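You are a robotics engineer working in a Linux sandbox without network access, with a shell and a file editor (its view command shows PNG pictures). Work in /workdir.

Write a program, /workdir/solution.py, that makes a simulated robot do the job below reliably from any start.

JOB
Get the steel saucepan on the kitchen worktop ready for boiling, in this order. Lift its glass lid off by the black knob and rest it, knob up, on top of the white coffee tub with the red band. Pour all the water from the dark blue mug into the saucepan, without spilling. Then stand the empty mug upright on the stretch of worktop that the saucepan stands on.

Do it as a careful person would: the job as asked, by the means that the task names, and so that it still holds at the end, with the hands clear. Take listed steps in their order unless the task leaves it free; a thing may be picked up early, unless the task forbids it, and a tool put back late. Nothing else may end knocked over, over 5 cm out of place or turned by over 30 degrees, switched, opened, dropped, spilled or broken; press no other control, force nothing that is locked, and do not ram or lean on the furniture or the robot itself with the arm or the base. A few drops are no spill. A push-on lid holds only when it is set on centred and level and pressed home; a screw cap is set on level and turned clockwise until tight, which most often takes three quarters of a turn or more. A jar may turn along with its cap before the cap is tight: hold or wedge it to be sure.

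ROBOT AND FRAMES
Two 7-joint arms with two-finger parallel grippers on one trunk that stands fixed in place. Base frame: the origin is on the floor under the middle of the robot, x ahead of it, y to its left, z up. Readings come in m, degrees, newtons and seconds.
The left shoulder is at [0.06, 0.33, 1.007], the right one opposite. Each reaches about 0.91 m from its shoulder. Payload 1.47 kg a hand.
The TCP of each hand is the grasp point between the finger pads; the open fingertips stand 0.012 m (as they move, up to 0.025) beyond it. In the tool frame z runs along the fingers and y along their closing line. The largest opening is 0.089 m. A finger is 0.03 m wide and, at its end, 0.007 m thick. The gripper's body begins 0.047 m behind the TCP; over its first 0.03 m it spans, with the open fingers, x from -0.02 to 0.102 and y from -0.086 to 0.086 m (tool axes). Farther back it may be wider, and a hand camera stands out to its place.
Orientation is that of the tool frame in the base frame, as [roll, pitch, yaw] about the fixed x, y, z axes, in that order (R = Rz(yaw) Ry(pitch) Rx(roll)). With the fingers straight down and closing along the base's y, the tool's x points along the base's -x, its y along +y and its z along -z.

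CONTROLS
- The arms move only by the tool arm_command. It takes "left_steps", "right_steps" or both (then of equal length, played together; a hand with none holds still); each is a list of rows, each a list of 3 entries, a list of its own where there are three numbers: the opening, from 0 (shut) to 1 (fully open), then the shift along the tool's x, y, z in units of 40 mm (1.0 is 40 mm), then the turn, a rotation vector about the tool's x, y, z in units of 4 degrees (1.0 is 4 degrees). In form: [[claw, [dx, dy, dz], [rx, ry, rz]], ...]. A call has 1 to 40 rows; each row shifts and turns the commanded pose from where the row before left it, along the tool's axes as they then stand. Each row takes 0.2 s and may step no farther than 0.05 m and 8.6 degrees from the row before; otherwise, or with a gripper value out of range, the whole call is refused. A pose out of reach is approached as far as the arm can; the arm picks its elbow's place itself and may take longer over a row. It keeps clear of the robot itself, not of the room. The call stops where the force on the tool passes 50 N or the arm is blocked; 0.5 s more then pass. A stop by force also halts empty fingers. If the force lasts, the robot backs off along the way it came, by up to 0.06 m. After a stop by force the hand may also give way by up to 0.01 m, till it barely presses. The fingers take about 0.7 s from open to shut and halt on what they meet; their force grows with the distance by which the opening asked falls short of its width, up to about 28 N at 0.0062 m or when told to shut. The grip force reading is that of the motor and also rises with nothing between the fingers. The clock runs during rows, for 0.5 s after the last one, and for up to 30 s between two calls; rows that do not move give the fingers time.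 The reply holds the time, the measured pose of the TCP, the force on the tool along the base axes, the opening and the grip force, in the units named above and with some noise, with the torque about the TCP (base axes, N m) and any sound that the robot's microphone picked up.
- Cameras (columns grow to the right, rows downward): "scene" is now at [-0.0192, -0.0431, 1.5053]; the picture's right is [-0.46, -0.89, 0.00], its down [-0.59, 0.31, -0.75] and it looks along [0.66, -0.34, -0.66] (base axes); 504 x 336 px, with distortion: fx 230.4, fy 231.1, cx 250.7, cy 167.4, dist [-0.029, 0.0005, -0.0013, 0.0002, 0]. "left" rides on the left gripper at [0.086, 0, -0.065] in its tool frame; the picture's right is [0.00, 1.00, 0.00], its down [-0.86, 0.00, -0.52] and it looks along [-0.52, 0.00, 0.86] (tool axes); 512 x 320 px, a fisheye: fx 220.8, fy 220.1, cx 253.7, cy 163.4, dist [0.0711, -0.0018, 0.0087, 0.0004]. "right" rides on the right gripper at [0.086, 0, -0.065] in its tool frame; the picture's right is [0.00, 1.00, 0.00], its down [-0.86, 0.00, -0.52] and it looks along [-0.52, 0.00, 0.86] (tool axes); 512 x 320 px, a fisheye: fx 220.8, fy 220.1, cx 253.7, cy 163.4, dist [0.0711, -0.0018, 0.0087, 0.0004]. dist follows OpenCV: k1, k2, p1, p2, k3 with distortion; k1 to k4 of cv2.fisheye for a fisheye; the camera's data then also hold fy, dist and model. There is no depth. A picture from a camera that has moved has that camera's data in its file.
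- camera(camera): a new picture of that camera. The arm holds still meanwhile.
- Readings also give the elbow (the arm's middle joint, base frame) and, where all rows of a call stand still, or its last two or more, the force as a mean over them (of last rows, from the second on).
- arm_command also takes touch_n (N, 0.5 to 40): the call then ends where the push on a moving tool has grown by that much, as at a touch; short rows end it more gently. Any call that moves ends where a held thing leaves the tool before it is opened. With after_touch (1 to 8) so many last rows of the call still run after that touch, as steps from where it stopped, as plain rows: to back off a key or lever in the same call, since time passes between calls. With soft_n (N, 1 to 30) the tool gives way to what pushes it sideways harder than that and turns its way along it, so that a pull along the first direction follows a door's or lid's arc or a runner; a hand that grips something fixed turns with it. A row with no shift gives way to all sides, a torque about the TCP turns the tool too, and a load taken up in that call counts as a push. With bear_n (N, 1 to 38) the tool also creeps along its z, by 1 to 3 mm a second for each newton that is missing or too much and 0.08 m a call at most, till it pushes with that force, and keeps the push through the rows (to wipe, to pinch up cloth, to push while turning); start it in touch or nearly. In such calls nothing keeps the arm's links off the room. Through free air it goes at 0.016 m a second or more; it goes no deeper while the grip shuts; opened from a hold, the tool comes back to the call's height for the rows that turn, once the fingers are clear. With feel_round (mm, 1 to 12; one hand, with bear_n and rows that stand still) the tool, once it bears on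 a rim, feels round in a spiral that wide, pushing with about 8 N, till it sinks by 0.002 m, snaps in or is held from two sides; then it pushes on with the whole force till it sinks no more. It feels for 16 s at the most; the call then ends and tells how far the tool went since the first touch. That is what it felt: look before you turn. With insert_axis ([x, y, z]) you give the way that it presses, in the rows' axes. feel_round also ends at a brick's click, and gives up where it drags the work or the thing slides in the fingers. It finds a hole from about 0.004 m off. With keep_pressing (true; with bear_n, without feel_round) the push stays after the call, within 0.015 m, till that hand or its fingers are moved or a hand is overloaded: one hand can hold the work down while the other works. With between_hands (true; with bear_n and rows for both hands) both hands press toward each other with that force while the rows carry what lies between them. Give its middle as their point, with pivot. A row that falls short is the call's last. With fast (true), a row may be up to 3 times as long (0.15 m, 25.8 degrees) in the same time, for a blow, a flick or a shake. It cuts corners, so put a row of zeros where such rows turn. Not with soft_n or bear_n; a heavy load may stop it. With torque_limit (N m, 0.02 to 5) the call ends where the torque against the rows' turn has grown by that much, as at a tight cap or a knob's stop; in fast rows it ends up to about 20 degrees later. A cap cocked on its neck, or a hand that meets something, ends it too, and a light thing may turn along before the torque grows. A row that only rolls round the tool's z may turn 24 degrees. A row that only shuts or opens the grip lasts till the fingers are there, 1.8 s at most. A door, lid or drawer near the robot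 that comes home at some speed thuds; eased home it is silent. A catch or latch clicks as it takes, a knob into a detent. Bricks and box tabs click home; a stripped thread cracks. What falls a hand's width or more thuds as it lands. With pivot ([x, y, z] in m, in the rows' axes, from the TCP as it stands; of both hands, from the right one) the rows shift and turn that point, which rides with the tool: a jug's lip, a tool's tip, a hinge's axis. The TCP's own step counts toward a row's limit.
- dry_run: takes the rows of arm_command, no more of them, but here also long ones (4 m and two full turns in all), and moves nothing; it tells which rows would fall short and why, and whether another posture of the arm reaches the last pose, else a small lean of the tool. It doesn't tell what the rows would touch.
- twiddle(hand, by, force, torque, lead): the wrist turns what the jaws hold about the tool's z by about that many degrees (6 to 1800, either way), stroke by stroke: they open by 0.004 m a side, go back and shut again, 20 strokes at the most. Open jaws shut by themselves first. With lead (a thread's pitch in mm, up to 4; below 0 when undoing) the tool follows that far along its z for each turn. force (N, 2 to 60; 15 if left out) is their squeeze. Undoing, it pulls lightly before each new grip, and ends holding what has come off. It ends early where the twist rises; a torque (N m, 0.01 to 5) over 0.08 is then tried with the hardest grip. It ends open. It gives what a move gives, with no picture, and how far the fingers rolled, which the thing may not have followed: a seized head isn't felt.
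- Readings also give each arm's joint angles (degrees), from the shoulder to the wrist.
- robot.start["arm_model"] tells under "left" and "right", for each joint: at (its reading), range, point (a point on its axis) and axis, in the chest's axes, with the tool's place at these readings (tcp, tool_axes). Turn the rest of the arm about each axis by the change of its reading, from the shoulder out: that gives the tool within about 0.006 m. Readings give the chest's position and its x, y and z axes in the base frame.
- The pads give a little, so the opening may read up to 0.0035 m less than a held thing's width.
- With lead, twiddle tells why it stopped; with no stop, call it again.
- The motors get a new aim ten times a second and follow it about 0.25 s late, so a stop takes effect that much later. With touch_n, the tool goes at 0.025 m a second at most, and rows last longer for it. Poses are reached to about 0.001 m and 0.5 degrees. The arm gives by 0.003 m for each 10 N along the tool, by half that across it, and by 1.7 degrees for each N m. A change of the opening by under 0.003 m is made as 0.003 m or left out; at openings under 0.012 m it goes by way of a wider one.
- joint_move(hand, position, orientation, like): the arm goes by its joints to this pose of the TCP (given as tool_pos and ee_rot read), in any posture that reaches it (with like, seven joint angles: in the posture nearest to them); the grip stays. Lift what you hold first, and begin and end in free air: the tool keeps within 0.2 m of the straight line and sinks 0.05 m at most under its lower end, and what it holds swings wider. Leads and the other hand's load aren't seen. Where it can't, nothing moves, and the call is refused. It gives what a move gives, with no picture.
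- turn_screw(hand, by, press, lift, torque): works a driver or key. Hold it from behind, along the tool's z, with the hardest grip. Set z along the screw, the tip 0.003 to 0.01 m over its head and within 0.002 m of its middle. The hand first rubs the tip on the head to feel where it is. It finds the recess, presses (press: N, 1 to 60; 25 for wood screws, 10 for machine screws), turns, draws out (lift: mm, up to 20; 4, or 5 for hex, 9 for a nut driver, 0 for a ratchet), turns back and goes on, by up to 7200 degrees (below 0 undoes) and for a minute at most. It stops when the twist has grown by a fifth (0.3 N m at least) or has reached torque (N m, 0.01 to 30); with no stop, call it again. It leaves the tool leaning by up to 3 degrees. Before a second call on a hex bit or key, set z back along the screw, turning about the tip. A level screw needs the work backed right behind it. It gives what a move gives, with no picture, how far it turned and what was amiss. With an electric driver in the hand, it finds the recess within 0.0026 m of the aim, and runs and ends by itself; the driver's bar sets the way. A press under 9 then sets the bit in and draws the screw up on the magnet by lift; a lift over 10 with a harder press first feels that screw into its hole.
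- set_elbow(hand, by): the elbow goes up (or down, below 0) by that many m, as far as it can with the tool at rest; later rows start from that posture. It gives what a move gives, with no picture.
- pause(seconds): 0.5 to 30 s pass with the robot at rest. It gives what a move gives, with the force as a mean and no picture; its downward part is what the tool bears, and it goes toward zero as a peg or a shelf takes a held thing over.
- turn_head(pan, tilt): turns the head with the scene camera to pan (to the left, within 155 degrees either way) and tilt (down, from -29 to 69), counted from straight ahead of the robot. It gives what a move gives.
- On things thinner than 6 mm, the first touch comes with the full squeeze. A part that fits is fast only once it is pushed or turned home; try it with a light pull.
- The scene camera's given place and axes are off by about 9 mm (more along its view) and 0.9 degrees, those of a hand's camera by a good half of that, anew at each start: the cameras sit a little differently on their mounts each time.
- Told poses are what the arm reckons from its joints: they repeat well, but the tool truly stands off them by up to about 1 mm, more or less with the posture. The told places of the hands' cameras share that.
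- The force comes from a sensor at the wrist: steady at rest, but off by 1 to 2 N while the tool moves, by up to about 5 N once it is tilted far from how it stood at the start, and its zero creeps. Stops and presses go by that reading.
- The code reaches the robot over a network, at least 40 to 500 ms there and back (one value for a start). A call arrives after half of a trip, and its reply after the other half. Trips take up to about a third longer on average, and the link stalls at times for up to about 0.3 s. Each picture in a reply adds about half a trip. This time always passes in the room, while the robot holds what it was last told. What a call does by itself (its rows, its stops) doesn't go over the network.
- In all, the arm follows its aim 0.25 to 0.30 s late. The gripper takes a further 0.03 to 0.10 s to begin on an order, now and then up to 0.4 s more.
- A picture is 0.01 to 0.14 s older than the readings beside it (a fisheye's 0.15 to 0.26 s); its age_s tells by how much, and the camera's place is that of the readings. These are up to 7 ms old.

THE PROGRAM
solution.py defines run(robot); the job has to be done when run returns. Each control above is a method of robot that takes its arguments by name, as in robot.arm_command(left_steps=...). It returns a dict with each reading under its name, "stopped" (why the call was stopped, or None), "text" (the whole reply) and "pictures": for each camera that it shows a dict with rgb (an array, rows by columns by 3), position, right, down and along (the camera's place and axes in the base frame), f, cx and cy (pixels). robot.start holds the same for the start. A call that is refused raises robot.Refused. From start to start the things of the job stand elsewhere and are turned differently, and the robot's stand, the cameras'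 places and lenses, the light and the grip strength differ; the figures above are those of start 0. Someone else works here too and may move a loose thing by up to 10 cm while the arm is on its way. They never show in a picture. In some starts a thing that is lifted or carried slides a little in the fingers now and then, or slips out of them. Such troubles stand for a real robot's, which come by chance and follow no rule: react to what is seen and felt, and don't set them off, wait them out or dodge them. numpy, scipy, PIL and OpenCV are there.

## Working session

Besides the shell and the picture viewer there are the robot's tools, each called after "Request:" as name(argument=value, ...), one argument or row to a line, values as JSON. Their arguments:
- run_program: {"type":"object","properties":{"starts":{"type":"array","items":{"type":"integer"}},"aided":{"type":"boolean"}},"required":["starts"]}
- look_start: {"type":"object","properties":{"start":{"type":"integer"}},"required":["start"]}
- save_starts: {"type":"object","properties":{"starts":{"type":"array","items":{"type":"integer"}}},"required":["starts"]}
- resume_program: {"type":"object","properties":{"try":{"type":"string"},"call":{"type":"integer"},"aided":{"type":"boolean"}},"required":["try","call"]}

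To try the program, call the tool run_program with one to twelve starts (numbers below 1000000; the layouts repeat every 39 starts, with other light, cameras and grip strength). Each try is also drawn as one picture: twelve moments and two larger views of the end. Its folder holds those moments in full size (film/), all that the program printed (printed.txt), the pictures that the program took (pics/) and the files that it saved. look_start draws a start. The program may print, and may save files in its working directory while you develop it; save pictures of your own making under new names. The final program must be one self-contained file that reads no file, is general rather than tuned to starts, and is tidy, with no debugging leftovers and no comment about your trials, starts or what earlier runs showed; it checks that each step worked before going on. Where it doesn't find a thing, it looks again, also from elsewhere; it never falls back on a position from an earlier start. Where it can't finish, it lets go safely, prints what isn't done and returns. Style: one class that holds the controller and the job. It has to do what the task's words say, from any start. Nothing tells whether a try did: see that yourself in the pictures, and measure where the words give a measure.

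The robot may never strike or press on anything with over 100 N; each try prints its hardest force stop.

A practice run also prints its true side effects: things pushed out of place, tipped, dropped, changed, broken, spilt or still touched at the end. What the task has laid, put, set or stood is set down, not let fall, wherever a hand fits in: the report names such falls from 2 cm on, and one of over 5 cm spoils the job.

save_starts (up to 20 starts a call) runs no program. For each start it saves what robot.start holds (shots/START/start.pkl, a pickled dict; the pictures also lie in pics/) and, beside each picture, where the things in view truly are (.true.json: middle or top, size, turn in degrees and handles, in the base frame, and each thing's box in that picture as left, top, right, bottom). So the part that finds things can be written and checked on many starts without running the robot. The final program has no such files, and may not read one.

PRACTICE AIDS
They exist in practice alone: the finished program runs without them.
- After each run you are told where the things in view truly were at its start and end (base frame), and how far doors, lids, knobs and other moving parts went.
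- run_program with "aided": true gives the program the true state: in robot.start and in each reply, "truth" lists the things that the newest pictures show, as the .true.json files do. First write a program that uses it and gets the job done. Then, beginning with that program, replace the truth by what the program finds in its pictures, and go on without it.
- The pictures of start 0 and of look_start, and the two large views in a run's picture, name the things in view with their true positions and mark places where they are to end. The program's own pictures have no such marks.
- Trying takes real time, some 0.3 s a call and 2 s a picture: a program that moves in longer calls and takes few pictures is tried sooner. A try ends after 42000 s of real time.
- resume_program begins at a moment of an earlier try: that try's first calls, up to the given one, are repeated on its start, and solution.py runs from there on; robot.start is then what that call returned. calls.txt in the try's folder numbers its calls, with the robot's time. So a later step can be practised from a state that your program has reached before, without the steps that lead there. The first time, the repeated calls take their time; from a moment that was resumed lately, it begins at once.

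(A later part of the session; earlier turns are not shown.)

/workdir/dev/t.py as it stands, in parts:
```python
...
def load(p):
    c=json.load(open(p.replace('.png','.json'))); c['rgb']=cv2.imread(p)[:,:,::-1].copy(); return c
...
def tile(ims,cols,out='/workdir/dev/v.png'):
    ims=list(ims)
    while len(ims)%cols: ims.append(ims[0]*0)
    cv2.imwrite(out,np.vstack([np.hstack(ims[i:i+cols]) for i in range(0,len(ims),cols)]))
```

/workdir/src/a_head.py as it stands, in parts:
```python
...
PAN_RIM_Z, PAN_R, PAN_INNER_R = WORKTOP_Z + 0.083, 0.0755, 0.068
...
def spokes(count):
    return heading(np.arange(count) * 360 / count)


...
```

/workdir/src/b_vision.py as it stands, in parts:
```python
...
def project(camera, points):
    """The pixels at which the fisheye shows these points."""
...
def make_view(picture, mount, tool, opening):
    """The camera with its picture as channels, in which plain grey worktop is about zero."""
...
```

```bash
cd /workdir; cat src/e_job.py; cat dev/build.sh dev/dbg_head.py dev/dbg_tail.py
```

```text
# ---------------------------------------------------------------- the job

LOOKOUTS = [(np.array(place), aim(azimuth, pitch)) for place, azimuth, pitch in (
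    ((0.36, -0.25, 1.18), 0, 45), ((0.40, -0.36, 1.20), 15, 28), ((0.43, -0.22, 1.20), 0, 25),
    ((0.44, -0.06, 1.20), -25, 30), ((0.44, -0.02, 1.25), 0, 35), ((0.44, -0.17, 1.27), -15, 40),
    ((0.37, -0.43, 1.22), 5, 35))]
WORK_AREA = np.array([0.64, -0.23]), 0.36
LOOKOUT_POSTURE = [0, -50, 5, 140, 0, 40, 0]
LEFT_PARKING = np.array([0.32, 0.33, 1.27])
KNOB_OPENING = 0.75
ATTEMPTS = 8


class SaucepanJob:
    """Controls the robot and does the job. A step that fails raises RuntimeError and is tried afresh."""

    def __init__(self, robot):
        self.robot = robot
        self.readings = dict(robot.start)
        self.grip = 1.0
        self.mount = None        # how the hand's camera really sits
        self.scene = {}          # where the things last were seen
        self.sightings = []      # views, each with where the mug then stood
        self.lid_axis = UP
        self.handle = None       # azimuth of the mug's handle
        self.held = None         # "lid" or "mug"
        self.hold = None         # its point and axis, in tool axes
        self.held_width = None
        self.taken_at = None     # the pose in which it was taken
        self.blocked = []        # side azimuths from which the hand met something
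        self.full_weight = None
        self.undone = ["the lid is not on the tub", "the water is not poured", "the mug is not stood down"]

    # ---- moving

    def pose(self, hand="right"):
        return (np.array(self.readings[hand + "_tool_pos"]),
                Rotation.from_euler("xyz", self.readings[hand + "_ee_rot"], degrees=True).as_matrix())

    def rows(self, poses, hand="right"):
        rows = []
        for (place, axes), (next_place, next_axes) in zip([self.pose(hand)] + poses, poses):
            turn = Rotation.from_matrix(axes.T @ next_axes).as_rotvec(degrees=True)
            rows.append([self.grip if hand == "right" else 1.0,
                         (axes.T @ (next_place - place) / 0.04).tolist(), (turn / 4).tolist()])
        return rows

    def follow(self, poses, touch=None, hand="right"):
        """Plays the poses, one a row, and lets the arm settle. With touch (N), tells whether it met something."""
        poses = poses + [poses[-1]] * 2
        options = {} if touch is None else {"touch_n": touch}
        for first in range(0, len(poses), 40):
            reply = self.robot.arm_command(**{hand + "_steps": self.rows(poses[first:first + 40], hand)}, **options)
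            self.readings.update(reply)
            if DEBUG: self.log(reply)
            if self.held and self.width() < self.held_width - 0.012 or "left the tool" in (reply["stopped"] or ""):
                raise RuntimeError(f"the {self.held} slipped out of the fingers")
            if reply["stopped"] and touch is not None:
                return True
            if reply["stopped"]:
                raise RuntimeError("the arm was stopped: " + reply["stopped"])
        if np.linalg.norm(self.pose(hand)[0] - poses[-1][0]) > 0.008 or np.trace(self.pose(hand)[1].T @ poses[-1][1]) < 2.995:
            raise RuntimeError("the arm fell short of a pose")
        return False

    def move(self, *goals, gently=False):
        """Goes straight from goal to goal; a held thing is carried slowly."""
        step, turn = (0.008, 2) if gently else {None: (0.04, 7), "lid": (0.02, 4), "mug": (0.016, 4)}[self.held]
        poses = [self.pose()]
        for goal in goals:
            poses += between(poses[-1], goal, step, turn, eased=bool(self.held))
        self.follow(poses[1:])

    def feel(self, goal, force):
        """Goes slowly toward goal and tells whether something was touched on the way."""
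        return self.follow(between(self.pose(), goal, 0.005, 2), touch=force)

    def body(self):
        """The points of the hand and of what it holds, in tool axes."""
        points = [hand_points(self.width())]
        if self.held:
            point, axis = self.hold
            points.append(placed(thing_points(self.held, np.zeros(3)), (point, tipping(UP, axis))))
        if self.held == "mug":
            points.append(self.held_handle)
        return np.vstack(points)

    def travel(self, goal):
        """Goes to goal, rising first as far as it takes to pass over the things."""
        start, body = self.pose(), self.body()

        def room(poses):
            return clearance(self.scene, np.vstack([placed(body, pose) for pose in poses]), [self.held])

        wanted = min(0.02, room([start, goal]) - 0.002)
        for z in np.arange(min(start[0][2], goal[0][2]), 1.24, 0.015):
            up, over = (shifted(pose, max(0, z - pose[0][2]) * UP) for pose in (start, goal))
            if room(between(up, over, 0.015, 4)) >= wanted:
                self.move(up, over, goal)
                return
        raise RuntimeError("there is no clear way for the hand")

    def width(self):
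        return self.readings["right_gripper_width"]

    def set_grip(self, grip):
        self.grip = grip
        self.readings.update(self.robot.arm_command(right_steps=[[grip, [0, 0, 0], [0, 0, 0]]] * 3))

    def weigh(self):
        """The load on the tool (N), with the sensor's offset in it."""
        self.readings.update(self.robot.pause(seconds=0.6))
        return -self.readings["right_ft_force"][2]

    # ---- looking

    def picture(self):
        return self.robot.camera(camera="right")["pictures"]["right"]

    def look(self):
        return make_view(self.picture(), self.mount, self.pose(), self.width())

    def find_all(self, views):
        """Notes whichever of the things these views show."""
        lid = find_lid(views, *WORK_AREA, [PAN_RIM_Z + KNOB_OVER_RING + 0.001])
        for name, point in (("lid", lid and lid[0]), ("pan", lid and at_height(lid[0], PAN_RIM_Z)),
                            ("tub", find_tub(views, *WORK_AREA)), ("mug", find_mug(views, *WORK_AREA))):
            if point is not None:
                self.scene[name] = point
        if "mug" in self.scene:
            self.sightings += [(view, self.scene["mug"]) for view in views]

    def survey(self):
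        """Parks the left arm, learns how the right hand's camera sits, and finds the things."""
        left = self.pose("left")
        self.follow(between(left, (LEFT_PARKING, left[1]), 0.04, 7), hand="left")
        orientation = Rotation.from_matrix(LOOKOUTS[0][1]).as_euler("xyz", degrees=True)
        self.readings.update(self.robot.joint_move(hand="right", position=LOOKOUTS[0][0].tolist(),
                                                   orientation=orientation.tolist(), like=LOOKOUT_POSTURE))
        shots = []
        for lookout in LOOKOUTS:
            self.move(lookout)
            shots.append((self.picture(), self.pose()))
            if len(shots) >= 4:
                self.mount = find_mount([picture for picture, _ in shots], self.pose())
            if self.mount is not None:
                self.find_all([make_view(picture, self.mount, pose, FULL_OPENING) for picture, pose in shots[-4:]])
            if set(SHAPES) <= set(self.scene):
                return
        raise RuntimeError("not seen: " + ", ".join(sorted(set(SHAPES) - set(self.scene))))

    def seek(self, name, find):
        """Looks from one lookout after another until find makes the thing out in the newest views."""
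        views = []
        for lookout in LOOKOUTS:
            self.travel(lookout)
            views.append(self.look())
            found = find(views[-3:], *WORK_AREA) if len(views) >= 3 else None
            if found is not None:
                return found
        raise RuntimeError(f"the {name} is not to be seen")

    def see(self, name, view):
        """Finds a thing in one view, near where it last was, and notes its place; tells how far it has moved."""
        old = self.scene[name]
        if name == "lid":
            point, axis = find_lid([view], old, 0.12, [old[2]]) or (None, None)
        else:
            point = {"pan": find_pan, "tub": find_tub, "mug": find_mug}[name]([view], old, 0.13)
        if point is None:
            raise RuntimeError(f"the {name} is not where it was")
        if name == "lid":
            self.lid_axis = axis if angle_between(axis, UP) > 4 else UP
            if level_distance(old, self.scene["pan"]) < 0.01:
                self.scene["pan"] = at_height(point, PAN_RIM_Z)
        self.scene[name] = point
        if DEBUG: print("see", name, point)
        return np.linalg.norm(point - old)

    def renew(self, name, view):
        """Notes a thing's place from this view if it shows there, and else looks round for it."""
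        try:
            self.see(name, view)
        except RuntimeError:
            self.scene[name] = self.seek(name, {"pan": find_pan, "tub": find_tub, "mug": find_mug}[name])

    # ---- taking and putting down

    def take(self, name, grasp, standoff, opening, widths, stray):
        """Grips a thing. grasp() is the pose for its newest place; it may be found stray away from the plan."""
        planned = self.scene[name]
        self.grip = opening
        for _ in range(3):
            self.travel(backed_off(grasp(), standoff))
            moved = self.see(name, self.look())
            if np.linalg.norm(self.scene[name] - planned) > stray:
                raise RuntimeError(f"the {name} has been moved")
            if moved < 0.012:
                break
        self.move(backed_off(grasp(), standoff - 0.015))
        try:
            if self.feel(grasp(), 4):
                raise RuntimeError(f"the hand met something on its way to the {name}")
            self.check_between_fingers(name)
            self.set_grip(0.0)
            if not widths[0] < self.width() < widths[1]:
                raise RuntimeError(f"the fingers missed the {name}")
        except RuntimeError:
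            self.set_grip(opening)
            self.move(backed_off(self.pose(), standoff))
            raise
        place, axes = self.taken_at = self.pose()
        self.held, self.held_width = name, self.width()
        self.hold = axes.T @ (self.scene[name] - place), axes.T @ (self.lid_axis if name == "lid" else UP)
        if name == "mug":
            self.held_handle = (handle_points(self.scene["mug"], self.handle) - place) @ axes

    def check_between_fingers(self, name):
        """Makes sure by a last look that the thing has stayed where the hand now is."""
        found = self.fit_held(name, self.scene[name], self.lid_axis if name == "lid" else UP)
        if found is None or np.linalg.norm(found[0] - self.scene[name]) > 0.008:
            raise RuntimeError(f"the {name} is not between the fingers")

    def fit_held(self, name, point, axis):
        view = self.look()
        if name == "lid":
            return fit_lid([view], point, np.array([0.005, 0.005, 0.002]))
        return fit_held_mug(view, point, axis, self.pose()[1][:, 1])

    def measure_hold(self):
        """Sees how the held thing now lies in the fingers, since it may slide."""
        place, axes = self.pose()
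        found = self.fit_held(self.held, place + axes @ self.hold[0], axes @ self.hold[1])
        if found is None:
            raise RuntimeError(f"the {self.held} is not to be made out in the hand")
        self.hold = axes.T @ (found[0] - place), axes.T @ found[1]
        if DEBUG: print("hold", self.hold[0] * 1000, angle_between(found[1], UP))

    def holding_at(self, point, axes):
        """The tool pose, turned about like axes, in which the held thing is upright with its point there."""
        axes = tipping(axes @ self.hold[1], UP) @ axes
        return point - axes @ self.hold[0], axes

    def put_down(self, goal, opening, standoff, force=3):
        """Lowers the held thing from just above goal until it stands, lets go, and draws back."""
        if not self.feel(shifted(goal, -0.012 * UP), force) or self.pose()[0][2] > goal[0][2] + 0.022:
            raise RuntimeError(f"the {self.held} did not come to rest where it should")
        self.release(opening, standoff)

    def release(self, opening, standoff):
        self.scene[self.held] = placed(self.hold[0], self.pose())
        self.held = None
        self.set_grip(opening)
        self.move(backed_off(self.pose(), standoff), gently=True)

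    def recover(self):
        """After a failed step: puts what is still held back where it was taken, and opens the hand."""
        if self.held and self.width() > self.held_width - 0.012:
            try:
                self.travel(shifted(self.taken_at, 0.03 * UP))
                self.feel(shifted(self.taken_at, -0.015 * UP), 3)
                self.release(1.0, SIDE_STANDOFF)
            except RuntimeError as trouble:
                print("While putting back:", trouble)
        if self.held and self.width() < self.held_width - 0.012:
            self.held = None
            self.move(shifted(self.pose(), np.clip(1.16 - self.pose()[0][2], 0, 0.1) * UP))
        if not self.held:
            self.set_grip(1.0)

    def insist(self, step):
        """Repeats a step until it tells that it is done. It is told whether it has just failed."""
        failed = False
        for _ in range(ATTEMPTS):
            try:
                if step(failed):
                    return
                failed = False
            except RuntimeError as trouble:
                print("Trying again:", trouble)
                failed = True
                self.recover()
                if self.held:
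                    raise
        raise RuntimeError("too many attempts")

    # ---- the lid

    def lid_step(self, look_round):
        """Carries the lid onto the tub; tells whether it then lies there level and centred."""
        if look_round:
            heights = np.arange(WORKTOP_Z + 0.03, TUB_TOP_Z + 0.07, 0.007)
            self.scene["lid"], self.lid_axis = self.seek("lid", lambda *search: find_lid(*search, heights))
        on_tub = self.scene["tub"] + KNOB_OVER_FOOT * UP
        for azimuth, pitch in ((-10, 32), (0, 32), (5, 24), (10, 16), (-30, 32), (-45, 45), (20, 45), (0, 60)):
            def grasp():
                return knob_grasp(self.scene["lid"], self.lid_axis, azimuth, pitch)

            if (in_reach(shifted(knob_grasp(on_tub, UP, azimuth, pitch), 0.025 * UP))
                    and hand_room(self.scene, grasp(), KNOB_STANDOFF, 0.05, ["lid"]) > 0.005):
                break
        else:
            raise RuntimeError("the lid or the tub is out of reach")
        self.take("lid", grasp, KNOB_STANDOFF, KNOB_OPENING, (0.028, 0.042), 0.13)
        self.move(shifted(self.pose(), 0.03 * UP), gently=True)
        self.measure_hold()
        axes = aim(azimuth, pitch)
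        lookout = at_height(self.scene["lid"], on_tub[2] + 0.025)
        gap = level_distance(lookout, on_tub)
        self.travel(self.holding_at(lookout, axes))
        if gap < 0.15:
            self.travel(self.holding_at(on_tub + 0.025 * UP - 0.18 * heading(azimuth), axes))
        self.see("tub", self.look())
        on_tub = self.scene["tub"] + KNOB_OVER_FOOT * UP
        self.travel(self.holding_at(on_tub + 0.025 * UP, axes))
        self.measure_hold()
        self.move(self.holding_at(on_tub + 0.018 * UP, axes), gently=True)
        self.put_down(self.holding_at(on_tub, axes), KNOB_OPENING, KNOB_STANDOFF, 4)
        return self.lid_on_tub()

    def lid_on_tub(self):
        """Looks from the front of the tub at whether the lid lies level and centred on it."""
        self.grip = 1.0
        self.travel((self.scene["tub"] + 0.09 * UP - 0.17 * heading(-15), aim(-15, 25)))
        view = self.look()
        self.see("tub", view)
        self.scene["lid"] = at_height(self.scene["lid"], TUB_TOP_Z + KNOB_OVER_FOOT)
        self.see("lid", view)
        off = self.scene["lid"] - self.scene["tub"] - KNOB_OVER_FOOT * UP
        if DEBUG: print("lid off", off, self.lid_axis)
        return np.hypot(*off[:2]) < 0.018 and abs(off[2]) < 0.01 and angle_between(self.lid_axis, UP) < 10

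    # ---- the mug

    def look_down_on_mug(self):
        """Finds the mug, its handle, the worktop's edge and the clutter round it from straight above."""
        for azimuth in (-15, 10, -40):
            place = at_height(self.scene["mug"], 1.18) - 0.035 * heading(azimuth)
            self.travel(next(pose for pose in ((place, aim(azimuth, pitch)) for pitch in (55, 45, 35, 25)) if in_reach(pose)))
            view = self.look()
            moved = self.see("mug", view)
            mug = self.scene["mug"]
            self.handle = find_handle(view, mug)
            edge = self.scene.get("edge") or find_front_edge(view, mug, [self.scene["pan"], self.scene["tub"]])
            if moved < 0.03 and self.handle is not None and edge is not None:
                self.scene["edge"] = edge
                self.sightings.append((view, mug))
                clutter = find_clutter(self.sightings, mug)
                self.scene["clutter"] = KDTree(clutter[depth_inside(self.scene, clutter) > 0])
                return view
        raise RuntimeError("the mug's handle or the worktop's edge is not to be seen")

    def turn_mug(self):
        """Takes the mug from above and turns it, just off the worktop, so that its handle points away."""
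        plan = plan_turn(self.scene, self.scene["mug"], self.handle)
        if plan is None:
            raise RuntimeError("there is no room to take the mug")
        spot, (first, last) = plan
        if DEBUG: print("turn", plan)
        shift = (spot - self.scene["mug"]) * [1, 1, 0]
        self.take("mug", lambda: top_grasp(self.scene["mug"], first), TOP_STANDOFF, 1.0, (0.068, 0.084), 0.008)
        lifted, pivot = shifted(self.pose(), 0.008 * UP), self.scene["mug"] + shift
        self.move(lifted, shifted(lifted, shift), gently=True)
        self.move(*[turned(shifted(lifted, shift), spin(UP, (last - first) * part), pivot) for part in (1,)])
        self.put_down(shifted(self.pose(), -0.008 * UP), 1.0, TOP_STANDOFF)

    def mug_step(self, look_round):
        """Turns the mug if it has to, else pours from it and stands it down; tells when all that is done."""
        if look_round:
            self.scene["mug"] = self.seek("mug", find_mug)
        view = self.look_down_on_mug()
        mug = self.scene["mug"]
        if len(self.undone) == 1 and depth_inside(self.scene, mug) > MUG_FOOT_R and level_distance(mug, self.scene["pan"]) < 0.26:
            return True
        self.renew("pan", view)
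        merits = side_merits(self.scene, mug, self.handle, side_rooms(self.scene, mug), 52)
        if not np.isfinite(merits.max()):
            self.turn_mug()
            return False
        azimuth = SIDE_AZIMUTHS[np.argmax(merits)]
        handle_off = wrap(self.handle - azimuth)
        if DEBUG: print("side", azimuth, handle_off)
        self.take("mug", lambda: side_grasp(self.scene["mug"], azimuth), SIDE_STANDOFF, 1.0, (0.068, 0.084), 0.008)
        self.move(shifted(self.pose(), MUG_LIFT * UP))
        if len(self.undone) > 1:
            self.pour()
        stand = plan_stand(self.scene, mug, handle_off)
        if stand is None:
            raise RuntimeError("there is no free place for the mug")
        spot, azimuth = stand
        self.travel(self.holding_at(spot + 0.03 * UP, aim(azimuth, 10)))
        self.measure_hold()
        self.move(self.holding_at(spot + 0.012 * UP, aim(azimuth, 10)), gently=True)
        self.put_down(self.holding_at(spot, aim(azimuth, 10)), 1.0, SIDE_STANDOFF)
        return False

    def plan_pour(self):
        """Pouring poses that the arm can follow and that keep clear of the other things."""
        pan, body = self.scene["pan"], self.body()
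        for offset in (-7, -20, 6, -33):
            poses = pouring_poses(pan, azimuth_of(pan - SHOULDER) + offset, self.hold, body)
            reply = self.robot.dry_run(right_steps=self.rows(poses[::9]))
            if (not reply.get("right hand would fall short")
                    and clearance(self.scene, np.vstack([placed(body, pose) for pose in poses[::9]]), ["mug", "pan"]) > 0.01):
                return poses
        raise RuntimeError("there is no room to pour")

    def pour(self):
        """Empties the held mug into the pan in one even turn, brisk enough that no water runs down its side."""
        self.measure_hold()
        poses = self.plan_pour()
        self.travel(poses[0])
        if self.full_weight is None:
            self.full_weight = self.weigh()
        if DEBUG: print("weight", self.full_weight)
        try:
            for _ in range(3):
                self.follow(poses[0:25:3])
                self.measure_hold()
                moved = self.see("pan", self.look())
                poses = self.plan_pour()
                if moved < 0.015:
                    break
                self.move(shifted(poses[0], 0 * UP))
            else:
                raise RuntimeError("the pan does not stay in its place")
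            self.move(poses[24], gently=True)
            self.follow(poses[27::3])
            self.robot.pause(seconds=2.5)
            self.measure_hold()
            emptied = angle_between(self.pose()[1] @ self.hold[1], UP) > 100
        finally:
            if self.width() > self.held_width - 0.012:
                tilt = min(int(angle_between(self.pose()[1] @ self.hold[1], UP)), POUR_TILT)
                self.follow([shifted(pose, 0.005 * UP) for pose in poses[tilt:0:-5]] + [poses[0]])
        lighter = self.full_weight - self.weigh()
        if DEBUG: print("lighter", lighter)
        if not emptied or lighter < 0.15:
            raise RuntimeError("the water has not left the mug")
        self.undone.remove("the water is not poured")

    # ---- the whole

    def log(self, reply):
        r = self.readings
        print("%.0f" % r["time_s"], r["right_tool_pos"], "F", r["right_ft_force"], "w", r["right_gripper_width"],
              [int(a) for a in r["right_joint angles"]], (reply["stopped"] or "")[:60], file=LOG)

    def run(self):
        try:
            self.survey()
            self.insist(self.lid_step)
            self.undone.remove("the lid is not on the tub")
            self.insist(self.mug_step)
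            self.undone.remove("the mug is not stood down")
            self.travel(LOOKOUTS[2])
        except (RuntimeError, self.robot.Refused) as trouble:
            print("Giving up:", trouble)
        print("Not done: " + "; ".join(self.undone) if self.undone else "Done.")


def run(robot):
    SaucepanJob(robot).run()
#!/bin/bash
# build.sh dev|final
cd /workdir/src
if [ "$1" = final ]; then cat a_head.py b_vision.py c_find.py d_plan.py e_job.py | python ../dev/strip.py > ../solution.py
else cat a_head.py ../dev/dbg_head.py b_vision.py c_find.py d_plan.py e_job.py ../dev/dbg_tail.py > ../solution.py; fi
python -m py_compile ../solution.py && wc -l ../solution.py
import builtins, pickle, traceback
LOG = open("log.txt", "w", buffering=1)
np.set_printoptions(precision=4, suppress=True, linewidth=170, legacy="1.25")
def print(*a, file=None):
    builtins.print(*a, file=LOG)
    if file is None and a and isinstance(a[0], str) and a[0][:4] in ("Tryi", "Givi", "Not ", "Done", "Whil"): builtins.print(*a)
_look = SaucepanJob.look
SHOTS = []
def look(self):
    p = self.picture(); SHOTS.append((p, self.mount, self.pose(), self.width(), dict((k, v) for k, v in self.scene.items() if k != "clutter"), self.held, self.hold, traceback.extract_stack()[-2].name))
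    print("LOOK", len(SHOTS) - 1, SHOTS[-1][-1], "t=%.0f" % self.readings["time_s"])
    return make_view(p, self.mount, self.pose(), self.width())
SaucepanJob.look = look
def run(robot):
    try: SaucepanJob(robot).run()
    finally: pickle.dump(SHOTS, open("shots.pkl", "wb"))
```

```bash
cd /workdir; ls runs/012_start16 runs/012_start16/pics | head -80; cut -c1-210 runs/012_start16/log.txt | head -130
```

```text
runs/012_start16:
calls.txt
film
film.png
log.txt
pics
printed.txt
shots.pkl
solution.py

runs/012_start16/pics:
000_left.json
000_left.png
000_right.json
000_right.png
000_scene.json
000_scene.png
005_right.json
005_right.png
007_right.json
007_right.png
010_right.json
010_right.png
012_right.json
012_right.png
015_right.json
015_right.png
018_right.json
018_right.png
022_right.json
022_right.png
025_right.json
025_right.png
028_right.json
028_right.png
035_right.json
035_right.png
038_right.json
038_right.png
040_right.json
040_right.png
044_right.json
044_right.png
048_right.json
048_right.png
054_right.json
054_right.png
055_right.json
055_right.png
066_right.json
066_right.png
069_right.json
069_right.png
071_right.json
071_right.png
074_right.json
074_right.png
076_right.json
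076_right.png
080_right.json
080_right.png
083_right.json
083_right.png
090_right.json
090_right.png
091_right.json
091_right.png
101_right.json
101_right.png
103_right.json
103_right.png
106_right.json
106_right.png
108_right.json
108_right.png
110_right.json
110_right.png
114_right.json
114_right.png
118_right.json
3 [0.2339, -0.2192, 1.3123] F [-0.1, 0.1, -0.1] w 0.0888 [58, -29, -11, 81, -7, 128, -135] 
8 [0.3602, -0.2499, 1.1799] F [-1.0, 1.5, -0.1] w 0.0888 [6, -65, 9, 146, -1, 54, 14] 
10 [0.3992, -0.3603, 1.2002] F [-0.4, 2.2, 0.2] w 0.0888 [15, -70, -21, 154, -6, 33, -15] 
12 [0.43, -0.2198, 1.1999] F [-0.6, 2.2, 0.4] w 0.0888 [0, -59, 18, 154, -3, 20, 20] 
14 [0.4404, -0.0598, 1.2006] F [-1.1, 1.6, 0.2] w 0.0888 [-32, -53, 59, 117, -2, 54, 56] 
  knob [ 0.508  -0.314   1.0275] [0.9688]
  lid [ 0.5099 -0.3112  1.0278  0.017  -0.0059] [0.9, 0.9, 0.6]
  tub [ 0.7547 -0.2371] [0.9075] 0.9469964664310954
  mug [ 0.6124 -0.1414  1.008 ] [0.6596] 0.8958333333333334 -0.99037063 0.33706155
21 [0.4491, -0.3001, 1.0682] F [-0.9, 1.9, 0.3] w 0.0668 [-10, -53, 19, 168, -6, 7, 25] 
LOOK 0 take t=21
  knob [ 0.5059 -0.3152  1.0278] [1.]
  lid [ 0.5103 -0.3114  1.0267  0.011   0.0007] [0.83, 0.82, 0.6]
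see lid [ 0.5103 -0.3114  1.0267]
22 [0.4627, -0.3029, 1.0608] F [-1.2, 1.8, 0.1] w 0.0668 [-13, -48, 20, 167, -7, 3, 25] 
26 [0.5002, -0.3092, 1.037] F [-1.1, 1.9, 0.3] w 0.0668 [-24, -37, 29, 164, -8, -8, 27] 
LOOK 1 fit_held t=26
  lid [ 0.5088 -0.3109  1.0301  0.0216 -0.0032] [0.93, 0.9, 0.71]
30 [0.5006, -0.3099, 1.0674] F [-1.0, 1.7, -1.7] w 0.0349 [-19, -39, 23, 161, -8, -1, 25] 
LOOK 2 fit_held t=30
  lid [ 0.5093 -0.3116  1.0593  0.0176 -0.0001] [0.86, 0.82, 0.6]
hold [-2.1981  0.1148 11.7809] 1.010487902732648
34 [0.5019, -0.3092, 1.1777] F [-1.0, 1.8, -1.8] w 0.0349 [-12, -43, 15, 147, -6, 17, 19] 
LOOK 3 lid_step t=34
  tub [ 0.7543 -0.2368] [0.9736] 0.9411764705882353
see tub [ 0.7543 -0.2368  1.101 ]
40 [0.7447, -0.2343, 1.1786] F [-1.1, 1.8, -1.5] w 0.0349 [-40, 16, 59, 94, -67, 32, 64] 
LOOK 4 fit_held t=40
  lid [ 0.7532 -0.2357  1.1723 -0.0137 -0.0129] [0.74, 0.73, 0.5]
hold [-1.0083 -0.0927 10.6216] 1.0808023606231714
42 [0.7462, -0.2357, 1.1699] F [-0.9, 1.7, -1.9] w 0.0349 [-40, 17, 58, 94, -67, 33, 64] 
43 [0.7461, -0.2348, 1.156] F [-0.9, 1.9, -0.6] w 0.0349 [-39, 17, 57, 96, -69, 32, 66] stopped in row 5 (right hand): the force on the tool changed
48 [0.6955, -0.2263, 1.1866] F [-0.8, 1.7, 0.1] w 0.0664 [-49, 0, 61, 105, -49, 25, 56] 
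50 [0.5899, -0.1925, 1.1918] F [-1.2, 2.0, 0.4] w 0.0884 [-37, -29, 48, 126, -31, 18, 59] 
LOOK 5 lid_on_tub t=50
  tub [ 0.7537 -0.2373] [0.5867] 0.6024096385542169
see tub [ 0.7537 -0.2373  1.101 ]
  knob [ 0.7505 -0.2403  1.1455] [1.]
  lid [ 0.7536 -0.2365  1.1463  0.0103  0.0098] [0.81, 0.81, 0.52]
see lid [ 0.7536 -0.2365  1.1463]
lid off [-0.0001  0.0009  0.0008] [0. 0. 1.]
53 [0.5785, -0.1322, 1.1793] F [-0.7, 0.7, -0.2] w 0.0884 [-27, -7, 53, 98, -19, 59, 47] 
LOOK 6 look_down_on_mug t=53
  mug [ 0.6128 -0.1414  1.0084] [0.9631] 1.0 -0.6019115 0.10006148
see mug [ 0.6128 -0.1414  1.0084]
  edge -44.0 0.07200000000000001 0.9761154 0.2889897
  pan [(array([ 0.6237, -0.1823]), 0.58), (array([ 0.6139, -0.1811]), 0.63), (array([ 0.5117, -0.3085]), 0.79)] [array([0.4934], dtype=float32), array([0.4552], dtype=float32), array([0.4182], dtype=float32)]
see pan [ 0.5117 -0.3085  0.993 ]
side -10.0 30.0
57 [0.5283, -0.127, 0.9601] F [-0.7, 2.4, 0.7] w 0.0884 [-9, -1, 50, 145, -117, 59, 148] 
LOOK 7 take t=57
  mug [ 0.6118 -0.1407  1.0091] [0.9716] 0.9666666666666667 -1.2742953 0.89436066
see mug [ 0.6118 -0.1407  1.0091]
59 [0.5417, -0.1287, 0.9615] F [-1.0, 2.5, 0.8] w 0.0884 [-10, 1, 50, 143, -119, 60, 148] 
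62 [0.6068, -0.1397, 0.9611] F [-0.8, 2.6, 0.8] w 0.0884 [-12, 11, 45, 134, -127, 59, 145] 
LOOK 8 fit_held t=62
  held mug [ 0.0001 -0.0001 -0.0006  0.0048 -0.0013] 0.9591836734693877
68 [0.6064, -0.1399, 1.0761] F [-0.8, 2.5, -3.4] w 0.08 [-14, -6, 42, 129, -113, 40, 133] 
LOOK 9 fit_held t=68
  held mug [ 0.0041  0.0001 -0.0359  0.0034 -0.0016] 1.0
hold [12.4226  0.3985 -0.8742] 0.3262064204930617
72 [0.515, -0.2541, 1.0905] F [-0.6, 2.7, -3.4] w 0.08 [-3, -33, 14, 148, -141, 17, 151] 
weight 3.4
76 [0.5146, -0.2511, 1.0979] F [-0.7, 2.8, -3.4] w 0.08 [20, -34, -9, 150, -142, 22, 165] 
LOOK 10 fit_held t=76
  held mug [-0.0001 -0.0002 -0.0001  0.0016  0.0008] 1.0
hold [12.3901  0.2062 -0.7584] 23.898069481033048
LOOK 11 pour t=76
  pan [(array([ 0.6393, -0.1833]), 0.32), (array([ 0.6086, -0.4002]), 0.5), (array([ 0.5735, -0.2037]), 0.29)] [array([0.384], dtype=float32), array([0.3827], dtype=float32), array([0.3783], dtype=float32)]
80 [0.5136, -0.2535, 1.0905] F [-0.6, 2.6, -3.2] w 0.08 [14, -33, -2, 150, -134, 23, 138] 
Trying again: the pan is not where it was
86 [0.6078, -0.1395, 0.9961] F [-2.1, 1.3, 4.7] w 0.08 [19, 4, 12, 132, -123, 51, 143] 
87 [0.6082, -0.1392, 0.9961] F [-0.6, 2.5, -0.4] w 0.08 [19, 4, 12, 132, -123, 51, 143] stopped in row 2 (right hand): the force on the tool changed
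91 [0.5286, -0.1251, 0.9961] F [-0.8, 2.5, 0.9] w 0.0888 [23, -6, 16, 144, -113, 55, 142] 
95 [0.359, -0.2502, 1.1798] F [-0.7, 1.4, -0.1] w 0.0888 [44, -64, -7, 144, -37, 65, 44] 
LOOK 12 seek t=95
98 [0.4006, -0.3602, 1.1995] F [-0.4, 2.3, 0.4] w 0.0888 [47, -85, -32, 150, -52, 51, 18] 
LOOK 13 seek t=98
100 [0.4296, -0.2199, 1.1994] F [-0.6, 2.1, 0.5] w 0.0888 [40, -56, -10, 149, -61, 40, 61] 
LOOK 14 seek t=100
  mug [ 0.6097 -0.1402  1.0079] [0.6397] 0.8833333333333333 -0.98855615 0.36562952
104 [0.5765, -0.1315, 1.1796] F [-0.9, 0.8, -0.3] w 0.0888 [44, -4, -14, 98, -28, 62, 53] 
LOOK 15 look_down_on_mug t=104
  mug [ 0.6099 -0.1402  1.0087] [0.9723] 1.0 -0.59701556 0.1307242
see mug [ 0.6099 -0.1402  1.0087]
  pan [(array([ 0.6231, -0.1868]), 0.61), (array([ 0.5115, -0.3092]), 0.85), (array([ 0.6368, -0.2317]), 0.42)] [array([0.5058], dtype=float32), array([0.4366], dtype=float32), array([0.4353], dtype=float32)]
see pan [ 0.5115 -0.3092  0.993 ]
side -10.0 28.0
108 [0.5235, -0.1253, 0.9608] F [-0.6, 2.7, 0.8] w 0.0888 [39, -1, 2, 145, -116, 60, 148] 
LOOK 16 take t=108
  mug [ 0.6088 -0.1393  1.0087] [0.9824] 0.9666666666666667 -1.3111991 0.9763167
see mug [ 0.6088 -0.1393  1.0087]
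110 [0.5387, -0.1273, 0.961] F [-0.8, 2.6, 0.8] w 0.0888 [38, 0, 1, 143, -118, 59, 148] 
113 [0.6038, -0.1382, 0.9601] F [-0.7, 2.4, 0.8] w 0.0888 [33, 7, -1, 134, -125, 53, 149] 
LOOK 17 fit_held t=113
  held mug [-0.0002 -0.0001 -0.0003  0.0043 -0.0007] 0.92
118 [0.6034, -0.1383, 1.0753] F [-0.4, 2.4, -3.5] w 0.0788 [32, -5, -2, 130, -115, 44, 131] 
LOOK 18 fit_held t=118
  held mug [ 0.0029 -0.0009 -0.0003  0.0604 -0.0221] 0.78
hold [47.8371 -0.7292 -6.2766] 3.60174814664669
124 [0.4981, -0.2549, 1.0548] F [-0.3, 2.8, -3.6] w 0.0783 [35, -37, -28, 153, -157, 19, 143] 
weight 3.4
126 [0.4957, -0.2396, 1.0653] F [-0.1, 2.7, -3.4] w 0.0783 [55, -49, -48, 154, -151, 21, 145] 
LOOK 19 fit_held t=126
  held mug [-0.0026  0.0005 -0.0026 -0.0426  0.0148] 0.9795918367346939
hold [45.9544 -0.1834 -3.1218] 25.08679726849963
LOOK 20 pour t=126
  pan [(array([ 0.6322, -0.3577]), 0.44), (array([ 0.5348, -0.1951]), 0.34), (array([ 0.5975, -0.3561]), 0.4)] [array([0.4731], dtype=float32), array([0.3972], dtype=float32), array([0.3926], dtype=float32)]
130 [0.4979, -0.2547, 1.0547] F [-0.4, 2.8, -3.6] w 0.0783 [45, -42, -40, 154, -151, 21, 130] 
Trying again: the pan is not where it was
135 [0.6037, -0.1395, 0.9901] F [-0.7, 2.5, -3.5] w 0.0783 [57, 4, -26, 133, -123, 49, 146] 
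137 [0.6047, -0.1381, 0.9626] F [-0.4, 2.6, -2.4] w 0.0783 [56, 8, -25, 133, -124, 50, 151] stopped in row 8 (right hand): the force on the tool changed
142 [0.5254, -0.1247, 0.9629] F [-0.7, 2.2, 0.8] w 0.0888 [61, -1, -19, 145, -117, 60, 147] 
146 [0.3594, -0.2504, 1.1799] F [-0.8, 1.3, 0.0] w 0.0888 [62, -67, -13, 142, -49, 76, 54] 
LOOK 21 seek t=146
149 [0.3999, -0.3592, 1.1997] F [-0.5, 2.0, 0.1] w 0.0888 [63, -95, -31, 148, -65, 66, 27] 
LOOK 22 seek t=149
151 [0.4306, -0.2207, 1.201] F [-0.7, 2.0, 0.2] w 0.0888 [66, -62, -20, 146, -77, 60, 70] 
LOOK 23 seek t=151
  mug [ 0.6106 -0.1405  1.0078] [0.6213] 0.8833333333333333 -0.936001 0.40293306
155 [0.5765, -0.1312, 1.1799] F [-1.0, 0.8, -0.3] w 0.0888 [83, -7, -49, 98, -34, 64, 57] 
LOOK 24 look_down_on_mug t=155
  mug [ 0.6109 -0.1401  1.0084] [0.9767] 1.0 -0.6440619 0.13581684
see mug [ 0.6109 -0.1401  1.0084]
  pan [(array([ 0.6236, -0.1864]), 0.57), (array([ 0.6116, -0.1802]), 0.57), (array([ 0.5116, -0.3087]), 0.82)] [array([0.4903], dtype=float32), array([0.4581], dtype=float32), array([0.4291], dtype=float32)]
see pan [ 0.5116 -0.3087  0.993 ]
side -10.0 26.0
159 [0.5251, -0.1254, 0.961] F [-0.7, 2.3, 0.6] w 0.0888 [74, -1, -32, 145, -117, 60, 147] 
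LOOK 25 take t=159
  mug [ 0.6103 -0.1395  1.0088] [0.9849] 1.0 -1.3241773 0.9723032
```

```bash
cd /workdir; cat dev/t.py dev/sheet.py; cat dev/lib.py | head -80
```

```text
import sys,glob,pickle,time,json
src=''.join(open(f).read() for f in sorted(glob.glob('/workdir/src/[a-d]_*.py')))
exec(src)
np.set_printoptions(precision=4,suppress=True,linewidth=170)
def tool_of(c):
    A=np.array([c['right'],c['down'],c['along']]).T
    a=np.radians(31.14); B=np.array([[0,1,0],[-np.cos(a),0,-np.sin(a)],[-np.sin(a),0,np.cos(a)]]).T
    R=A@B.T; return np.array(c['position'])-R@[0.086,0,-0.065],R
def data(d):
    D=pickle.load(open(d+'/data.pkl','rb')); T={}
    for r in D:
        for t in r['truth']:
            if t['name']=='mug' and abs(t['size'][2]-.098)>.002: continue
            T[t['name']]=t
    m=T['mug']; mug=np.array(m['centre'])-0.0195*heading(m['yaw'])
    return D,dict(pan=np.array(T['saucepan lid']['centre']),mug=mug,yaw=m['yaw'],tub=np.array(T['coffee tub']['centre']))
def rtool(L): return np.array(L['right_tool_pos']),Rotation.from_euler('xyz',L['right_ee_rot'],degrees=True).as_matrix()
def sets():
    for d in sorted(glob.glob('/workdir/runs/01[01]_start*')):
        D,T=data(d); C=[r['pictures']['right'] for r in D]
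        m=find_mount(C[:4],rtool(D[3]['last']))
        yield d[-7:],m,[make_view(c,m,rtool(r['last']),r['last']['right_gripper_width'])|{'rgb':c['rgb']} for c,r in zip(C,D)],T
def load(p):
    c=json.load(open(p.replace('.png','.json'))); c['rgb']=cv2.imread(p)[:,:,::-1].copy(); return c
def draw(v,curves,sc=3,half=60,mid=None):
    uv=project(v,np.vstack(curves)); m=(uv.mean(0) if mid is None else mid)
    M=np.array([[sc,0,sc*(half-m[0])],[0,sc,sc*(half-m[1])]]); im=cv2.warpAffine(v['rgb'][:,:,::-1].copy(),M,(int(2*half*sc),)*2,flags=cv2.INTER_CUBIC)
    im=(255*(im/255.)**.7).astype(np.uint8)
    for p in uv@M[:,:2].T+M[:,2]: cv2.circle(im,(int(round(p[0])),int(round(p[1]))),1,(0,255,0),-1)
    return im
def tile(ims,cols,out='/workdir/dev/v.png'):
    ims=list(ims)
    while len(ims)%cols: ims.append(ims[0]*0)
    cv2.imwrite(out,np.vstack([np.hstack(ims[i:i+cols]) for i in range(0,len(ims),cols)]))
import sys,glob,cv2,numpy as np
# sheet.py out scale cols files...
out,sc,cols=sys.argv[1],float(sys.argv[2]),int(sys.argv[3]); ims=[]
for f in sys.argv[4:]:
    im=cv2.imread(f); im=cv2.resize(im,(int(512*sc),int(320*sc)),interpolation=cv2.INTER_CUBIC if sc>1 else cv2.INTER_AREA)
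    cv2.putText(im,'/'.join(f.split('/')[-3::2]).replace('.png',''),(4,14),0,0.45,(0,255,255),1); ims.append(im)
while len(ims)%cols: ims.append(ims[0]*0)
cv2.imwrite(out,np.vstack([np.hstack(ims[i:i+cols]) for i in range(0,len(ims),cols)]))
import numpy as np, cv2, pickle, json
from scipy.spatial.transform import Rotation as Rot
from scipy.optimize import least_squares
np.set_printoptions(precision=4,suppress=True,linewidth=160)
def rpy2R(r): return Rot.from_euler('xyz',r,degrees=True).as_matrix()
def R2rpy(R): return Rot.from_matrix(R).as_euler('xyz',degrees=True)
def aim(az,pitch,roll=0):
    a,p=np.radians([az,pitch])
    z=np.array([np.cos(p)*np.cos(a),np.cos(p)*np.sin(a),-np.sin(p)])
    x=np.array([np.sin(p)*np.cos(a),np.sin(p)*np.sin(a),np.cos(p)])
    return np.column_stack([x,np.cross(z,x),z])@Rot.from_euler('z',roll,degrees=True).as_matrix()
def project(c,P):
    P=np.atleast_2d(P)-np.array(c['position'])
    X=P@np.array([c['right'],c['down'],c['along']]).T
    k=c['dist']
    if c['model']=='fisheye':
        r=np.hypot(X[:,0],X[:,1])+1e-12; th=np.arctan2(r,X[:,2]); t2=th*th
        s=th*(1+t2*(k[0]+t2*(k[1]+t2*(k[2]+t2*k[3]))))/r
        x,y=X[:,0]*s,X[:,1]*s
    else:
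        a,b=X[:,0]/X[:,2],X[:,1]/X[:,2]; r2=a*a+b*b; s=1+r2*(k[0]+r2*(k[1]+r2*k[4]))
        x=a*s+2*k[2]*a*b+k[3]*(r2+2*a*a); y=b*s+k[2]*(r2+2*b*b)+2*k[3]*a*b
    return np.column_stack([c['cx']+c['f']*x,c['cy']+c['fy']*y])
def rays(c,uv):
    uv=np.atleast_2d(uv).astype(float); k=c['dist']
    x=(uv[:,0]-c['cx'])/c['f']; y=(uv[:,1]-c['cy'])/c['fy']
    if c['model']=='fisheye':
        rd=np.hypot(x,y)+1e-12; th=rd.copy()
        for _ in range(12):
            t2=th*th; th=rd/(1+t2*(k[0]+t2*(k[1]+t2*(k[2]+t2*k[3]))))
        D=np.column_stack([x/rd*np.sin(th),y/rd*np.sin(th),np.cos(th)])
    else:
        a,b=x.copy(),y.copy()
        for _ in range(10):
            r2=a*a+b*b; s=1+r2*(k[0]+r2*(k[1]+r2*k[4]))
            a,b=(x-2*k[2]*a*b-k[3]*(r2+2*a*a))/s,(y-k[2]*(r2+2*b*b)-2*k[3]*a*b)/s
        D=np.column_stack([a,b,np.ones_like(a)]); D/=np.linalg.norm(D,axis=1)[:,None]
    return D@np.array([c['right'],c['down'],c['along']])
def onplane(c,uv,z):
    D=rays(c,uv); o=np.array(c['position']); return o+D*((z-o[2])/D[:,2])[:,None]
def tri(obs):
    A=np.zeros((3,3)); b=np.zeros(3)
    for c,uv in obs:
        d=rays(c,uv)[0]; M=np.eye(3)-np.outer(d,d); A+=M; b+=M@np.array(c['position'])
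    return np.linalg.solve(A,b)
def load(p):
    c=json.load(open(p.replace('.png','.json'))); c['rgb']=cv2.imread(p)[:,:,::-1].copy(); return c
class Kin:
    def __init__(s,start,hand):
        m=start['arm_model'][hand]; s.at=np.radians(m['at']); s.lim=np.radians(m['range'])
        C=np.array(start['chest axes']).T; o=np.array(start['chest position'])
        s.pt=np.array(m['point'])@C.T+o; s.ax=np.array(m['axis'])@C.T; s.ax/=np.linalg.norm(s.ax,axis=1)[:,None]
        s.tcp=C@np.array(m['tcp'])+o; s.R=C@np.array(m['tool_axes']).T
    def fk(s,q):
        R=np.eye(3); t=np.zeros(3); P=[];A=[]
        for i in range(7):
            P.append(R@s.pt[i]+t); A.append(R@s.ax[i])
            Ri=cv2.Rodrigues(s.ax[i]*(q[i]-s.at[i]))[0]
            t=t+R@(s.pt[i]-Ri@s.pt[i]); R=R@Ri
        return R@s.tcp+t,R@s.R,np.array(P),np.array(A)
    def ik(s,p,R,q,n=100):
        q=np.array(q,float)
        for _ in range(n):
            pp,RR,P,A=s.fk(q)
            e=np.r_[p-pp,0.3*cv2.Rodrigues(R@RR.T)[0].ravel()]
            if np.linalg.norm(e)<1e-4: break
            J=np.vstack([np.cross(A,pp-P).T,0.3*A.T])
            dq=J.T@np.linalg.solve(J@J.T+1e-4*np.eye(6),e)
            q=np.clip(q+dq*min(1,0.3/np.abs(dq).max()),s.lim[:,0],s.lim[:,1])
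        return q,np.linalg.norm(e)
class Ctl:
    def __init__(s,robot):
        s.r=robot; s.last=dict(robot.start); s.grip={'left':1.,'right':1.}
    def take(s,rep,tag=''):
        s.last.update({k:v for k,v in rep.items()}); L=s.last
        if not tag.startswith('cam'): print(tag,L['time_s'],L['right_tool_pos'],'F',L['right_ft_force'],'T',L['right_wrist_torque'],'w',L['right_gripper_width'],L['right_grip_force'],[int(x) for x in L['right_joint angles']],(rep.get('stopped') or '')[:70],{k:v for k,v in rep.items() if 'sound' in k or 'hear' in k} or '')
        return rep
    def pose(s,h): return np.array(s.last[h+'_tool_pos']),rpy2R(s.last[h+'_ee_rot'])
    def rows(s,h,poses,step=0.04,turn=7,grip=None):
        p,R=s.pose(h); out=[]
```

```bash
cd /workdir; cut -c1-230 runs/012_start16/log.txt | tail -n +130 | grep -v '^  \|^see\|^LOOK' | tail -60
```

```text
160 [0.5406, -0.1281, 0.9609] F [-0.8, 2.5, 0.7] w 0.0888 [72, 0, -33, 143, -118, 58, 148] 
164 [0.6049, -0.1373, 0.9605] F [-0.9, 2.4, 0.7] w 0.0888 [66, 10, -35, 133, -124, 49, 152] 
169 [0.6047, -0.1381, 1.0748] F [-0.8, 2.4, -3.6] w 0.0783 [65, -6, -34, 130, -116, 47, 130] 
hold [47.2243 -0.6246 -5.4337] 3.420256001298439
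174 [0.497, -0.2543, 1.0559] F [-0.3, 2.7, -3.5] w 0.0783 [51, -47, -45, 156, -146, 25, 120] 
weight 3.4
177 [0.4959, -0.239, 1.0657] F [-0.2, 2.6, -3.5] w 0.0783 [60, -55, -54, 156, -146, 26, 134] 
hold [47.4829 -0.1328 -2.3253] 24.85052245933354
180 [0.4973, -0.2551, 1.0557] F [-0.4, 2.4, -3.5] w 0.0783 [51, -47, -46, 156, -147, 25, 120] 
Trying again: the pan is not where it was
186 [0.6055, -0.1383, 0.9904] F [-0.7, 2.4, -3.3] w 0.0788 [71, 5, -40, 132, -122, 48, 146] 
188 [0.6059, -0.1379, 0.9682] F [-1.0, 2.3, -2.7] w 0.0788 [70, 9, -39, 133, -124, 48, 151] stopped in row 7 (right hand): the force on the tool changed
192 [0.5264, -0.1239, 0.9683] F [-0.7, 2.3, 0.9] w 0.0888 [75, -2, -33, 145, -117, 61, 146] 
196 [0.3593, -0.25, 1.179] F [-0.5, 1.3, 0.0] w 0.0888 [71, -69, -15, 141, -53, 82, 58] 
199 [0.3994, -0.3597, 1.1998] F [-0.5, 2.3, 0.3] w 0.0888 [70, -99, -29, 148, -70, 73, 30] 
201 [0.4301, -0.22, 1.2005] F [-0.6, 2.1, 0.4] w 0.0888 [76, -65, -23, 146, -81, 68, 71] 
205 [0.5788, -0.131, 1.1803] F [-0.8, 0.7, -0.3] w 0.0888 [103, -10, -66, 96, -39, 67, 60] 
side -10.0 26.0
209 [0.5278, -0.1252, 0.9599] F [-0.7, 2.2, 1.1] w 0.0888 [89, -1, -47, 145, -118, 60, 148] 
210 [0.5403, -0.1271, 0.9608] F [-0.7, 2.3, 0.8] w 0.0888 [88, 1, -48, 143, -118, 58, 148] 
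214 [0.6054, -0.1382, 0.9604] F [-0.8, 2.3, 0.9] w 0.0888 [80, 13, -49, 132, -123, 46, 154] 
220 [0.6053, -0.1374, 1.0757] F [-0.7, 2.1, -3.4] w 0.0783 [84, -7, -51, 130, -116, 50, 128] 
hold [48.5658 -0.1249 -1.8041] 0.17235098531353932
224 [0.5098, -0.2536, 1.0543] F [-0.5, 2.3, -3.4] w 0.0783 [62, -46, -45, 159, -135, 49, 117] 
weight 3.4
227 [0.5109, -0.237, 1.065] F [-0.4, 2.5, -3.3] w 0.0783 [69, -52, -49, 159, -137, 52, 136] 
hold [45.8089 -0.1329 -2.1185] 23.710483001400227
230 [0.5094, -0.2526, 1.0553] F [-0.4, 2.3, -3.3] w 0.0783 [62, -46, -44, 159, -135, 50, 117] 
Trying again: the pan is not where it was
236 [0.6056, -0.1391, 0.9904] F [-0.7, 2.1, -3.2] w 0.0783 [83, 7, -52, 132, -121, 47, 147] 
238 [0.6051, -0.1384, 0.963] F [-0.2, 2.2, -2.5] w 0.0783 [83, 13, -53, 132, -123, 45, 154] stopped in row 8 (right hand): the force on the tool changed
242 [0.5265, -0.1242, 0.9626] F [-0.8, 2.2, 0.9] w 0.0888 [90, -1, -48, 145, -117, 61, 147] 
247 [0.3596, -0.2504, 1.1794] F [-0.5, 1.0, -0.1] w 0.0888 [78, -70, -16, 141, -57, 87, 61] 
250 [0.3983, -0.3555, 1.2013] F [-0.4, 1.8, 0.3] w 0.0888 [71, -98, -28, 147, -70, 74, 31] stopped in row 7 (right hand): the arm was blocked (forearm 
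Trying again: the arm was stopped: stopped in row 7 (right hand): the arm was blocked (forearm on something outside); the commanded pose is now the measured one
253 [0.3603, -0.2499, 1.1796] F [-0.8, 1.1, 0.0] w 0.0888 [72, -68, -15, 141, -54, 83, 58] 
256 [0.3998, -0.3602, 1.1998] F [-0.5, 1.8, 0.4] w 0.0888 [71, -100, -28, 147, -71, 74, 30] 
258 [0.43, -0.2195, 1.2007] F [-0.5, 1.6, 0.2] w 0.0888 [78, -66, -24, 146, -82, 70, 72] 
262 [0.5778, -0.132, 1.1806] F [-0.7, 0.5, -0.4] w 0.0888 [108, -14, -68, 96, -43, 70, 61] 
266 [0.359, -0.2491, 1.1793] F [-0.7, 1.2, 0.0] w 0.0888 [80, -71, -16, 141, -58, 89, 63] 
268 [0.3984, -0.3522, 1.2041] F [-0.6, 1.9, 0.3] w 0.0888 [79, -101, -25, 147, -74, 82, 33] stopped in row 7 (right hand): the arm was blocked (forearm 
Trying again: the arm was stopped: stopped in row 7 (right hand): the arm was blocked (forearm on something outside); the commanded pose is now the measured one
272 [0.359, -0.2503, 1.1795] F [-0.5, 1.1, -0.1] w 0.0888 [80, -71, -17, 140, -58, 89, 62] 
274 [0.3981, -0.3523, 1.201] F [-0.3, 1.5, 0.1] w 0.0888 [73, -98, -27, 147, -71, 76, 32] stopped in row 7 (right hand): the arm was blocked (forearm 
Trying again: the arm was stopped: stopped in row 7 (right hand): the arm was blocked (forearm on something outside); the commanded pose is now the measured one
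278 [0.3596, -0.2498, 1.1792] F [-0.6, 0.8, -0.1] w 0.0888 [74, -69, -16, 141, -55, 85, 59] 
280 [0.3996, -0.3585, 1.2017] F [-0.3, 1.9, 0.0] w 0.0888 [73, -100, -28, 147, -72, 76, 31] 
283 [0.43, -0.2215, 1.1998] F [-0.7, 1.7, 0.2] w 0.0888 [80, -68, -25, 146, -83, 72, 71] 
287 [0.5776, -0.1322, 1.1812] F [-0.8, 0.6, -0.4] w 0.0888 [113, -18, -70, 96, -48, 72, 64] 
290 [0.3608, -0.25, 1.1807] F [-0.6, 1.1, -0.3] w 0.0888 [83, -71, -17, 140, -59, 91, 63] 
292 [0.3967, -0.3506, 1.2009] F [-0.5, 2.0, 0.1] w 0.0888 [81, -102, -24, 146, -74, 84, 34] stopped in row 7 (right hand): the arm was blocked (forearm 
Trying again: the arm was stopped: stopped in row 7 (right hand): the arm was blocked (forearm on something outside); the commanded pose is now the measured one
Giving up: too many attempts
Not done: the water is not poured; the mug is not stood down
```

```bash
cd /workdir; cat > dev/s.py <<'E'
exec(open('/workdir/dev/t.py').read())
def shots(run):
    S=pickle.load(open(glob.glob('/workdir/runs/'+run+'*')[0]+'/shots.pkl','rb')); out=[]
    for p,m,pose,w,scene,held,hold,caller in S:
        v=make_view(p,m,pose,w); v.update(rgb=p['rgb'],pose=pose,w=w,scene=scene,held=held,hold=hold,caller=caller); out.append(v)
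    return out
def over(v,curves,sc=1.5,txt=''):
    im=cv2.resize(v['rgb'][:,:,::-1].copy(),None,fx=sc,fy=sc,interpolation=cv2.INTER_CUBIC)
    im=(255*(im/255.)**.8).astype(np.uint8)
    if len(curves):
        for p in (project(v,np.vstack(curves))+.5)*sc-.5: cv2.circle(im,(int(round(p[0])),int(round(p[1]))),1,(0,255,0),-1)
    cv2.putText(im,txt,(4,16),0,.55,(0,255,255),1)
    return im
E
cat > dev/x.py <<'E'
exec(open('/workdir/dev/s.py').read())
S=shots('012')
ims=[over(S[i],[S[i]['scene']['pan']+r*spokes(40) for r in (PAN_R,PAN_INNER_R)],1.5,str(i)) for i in (6,9,11,18,20,5)]
tile(ims,2)
E
python dev/x.py
```

```text
(no output)
```

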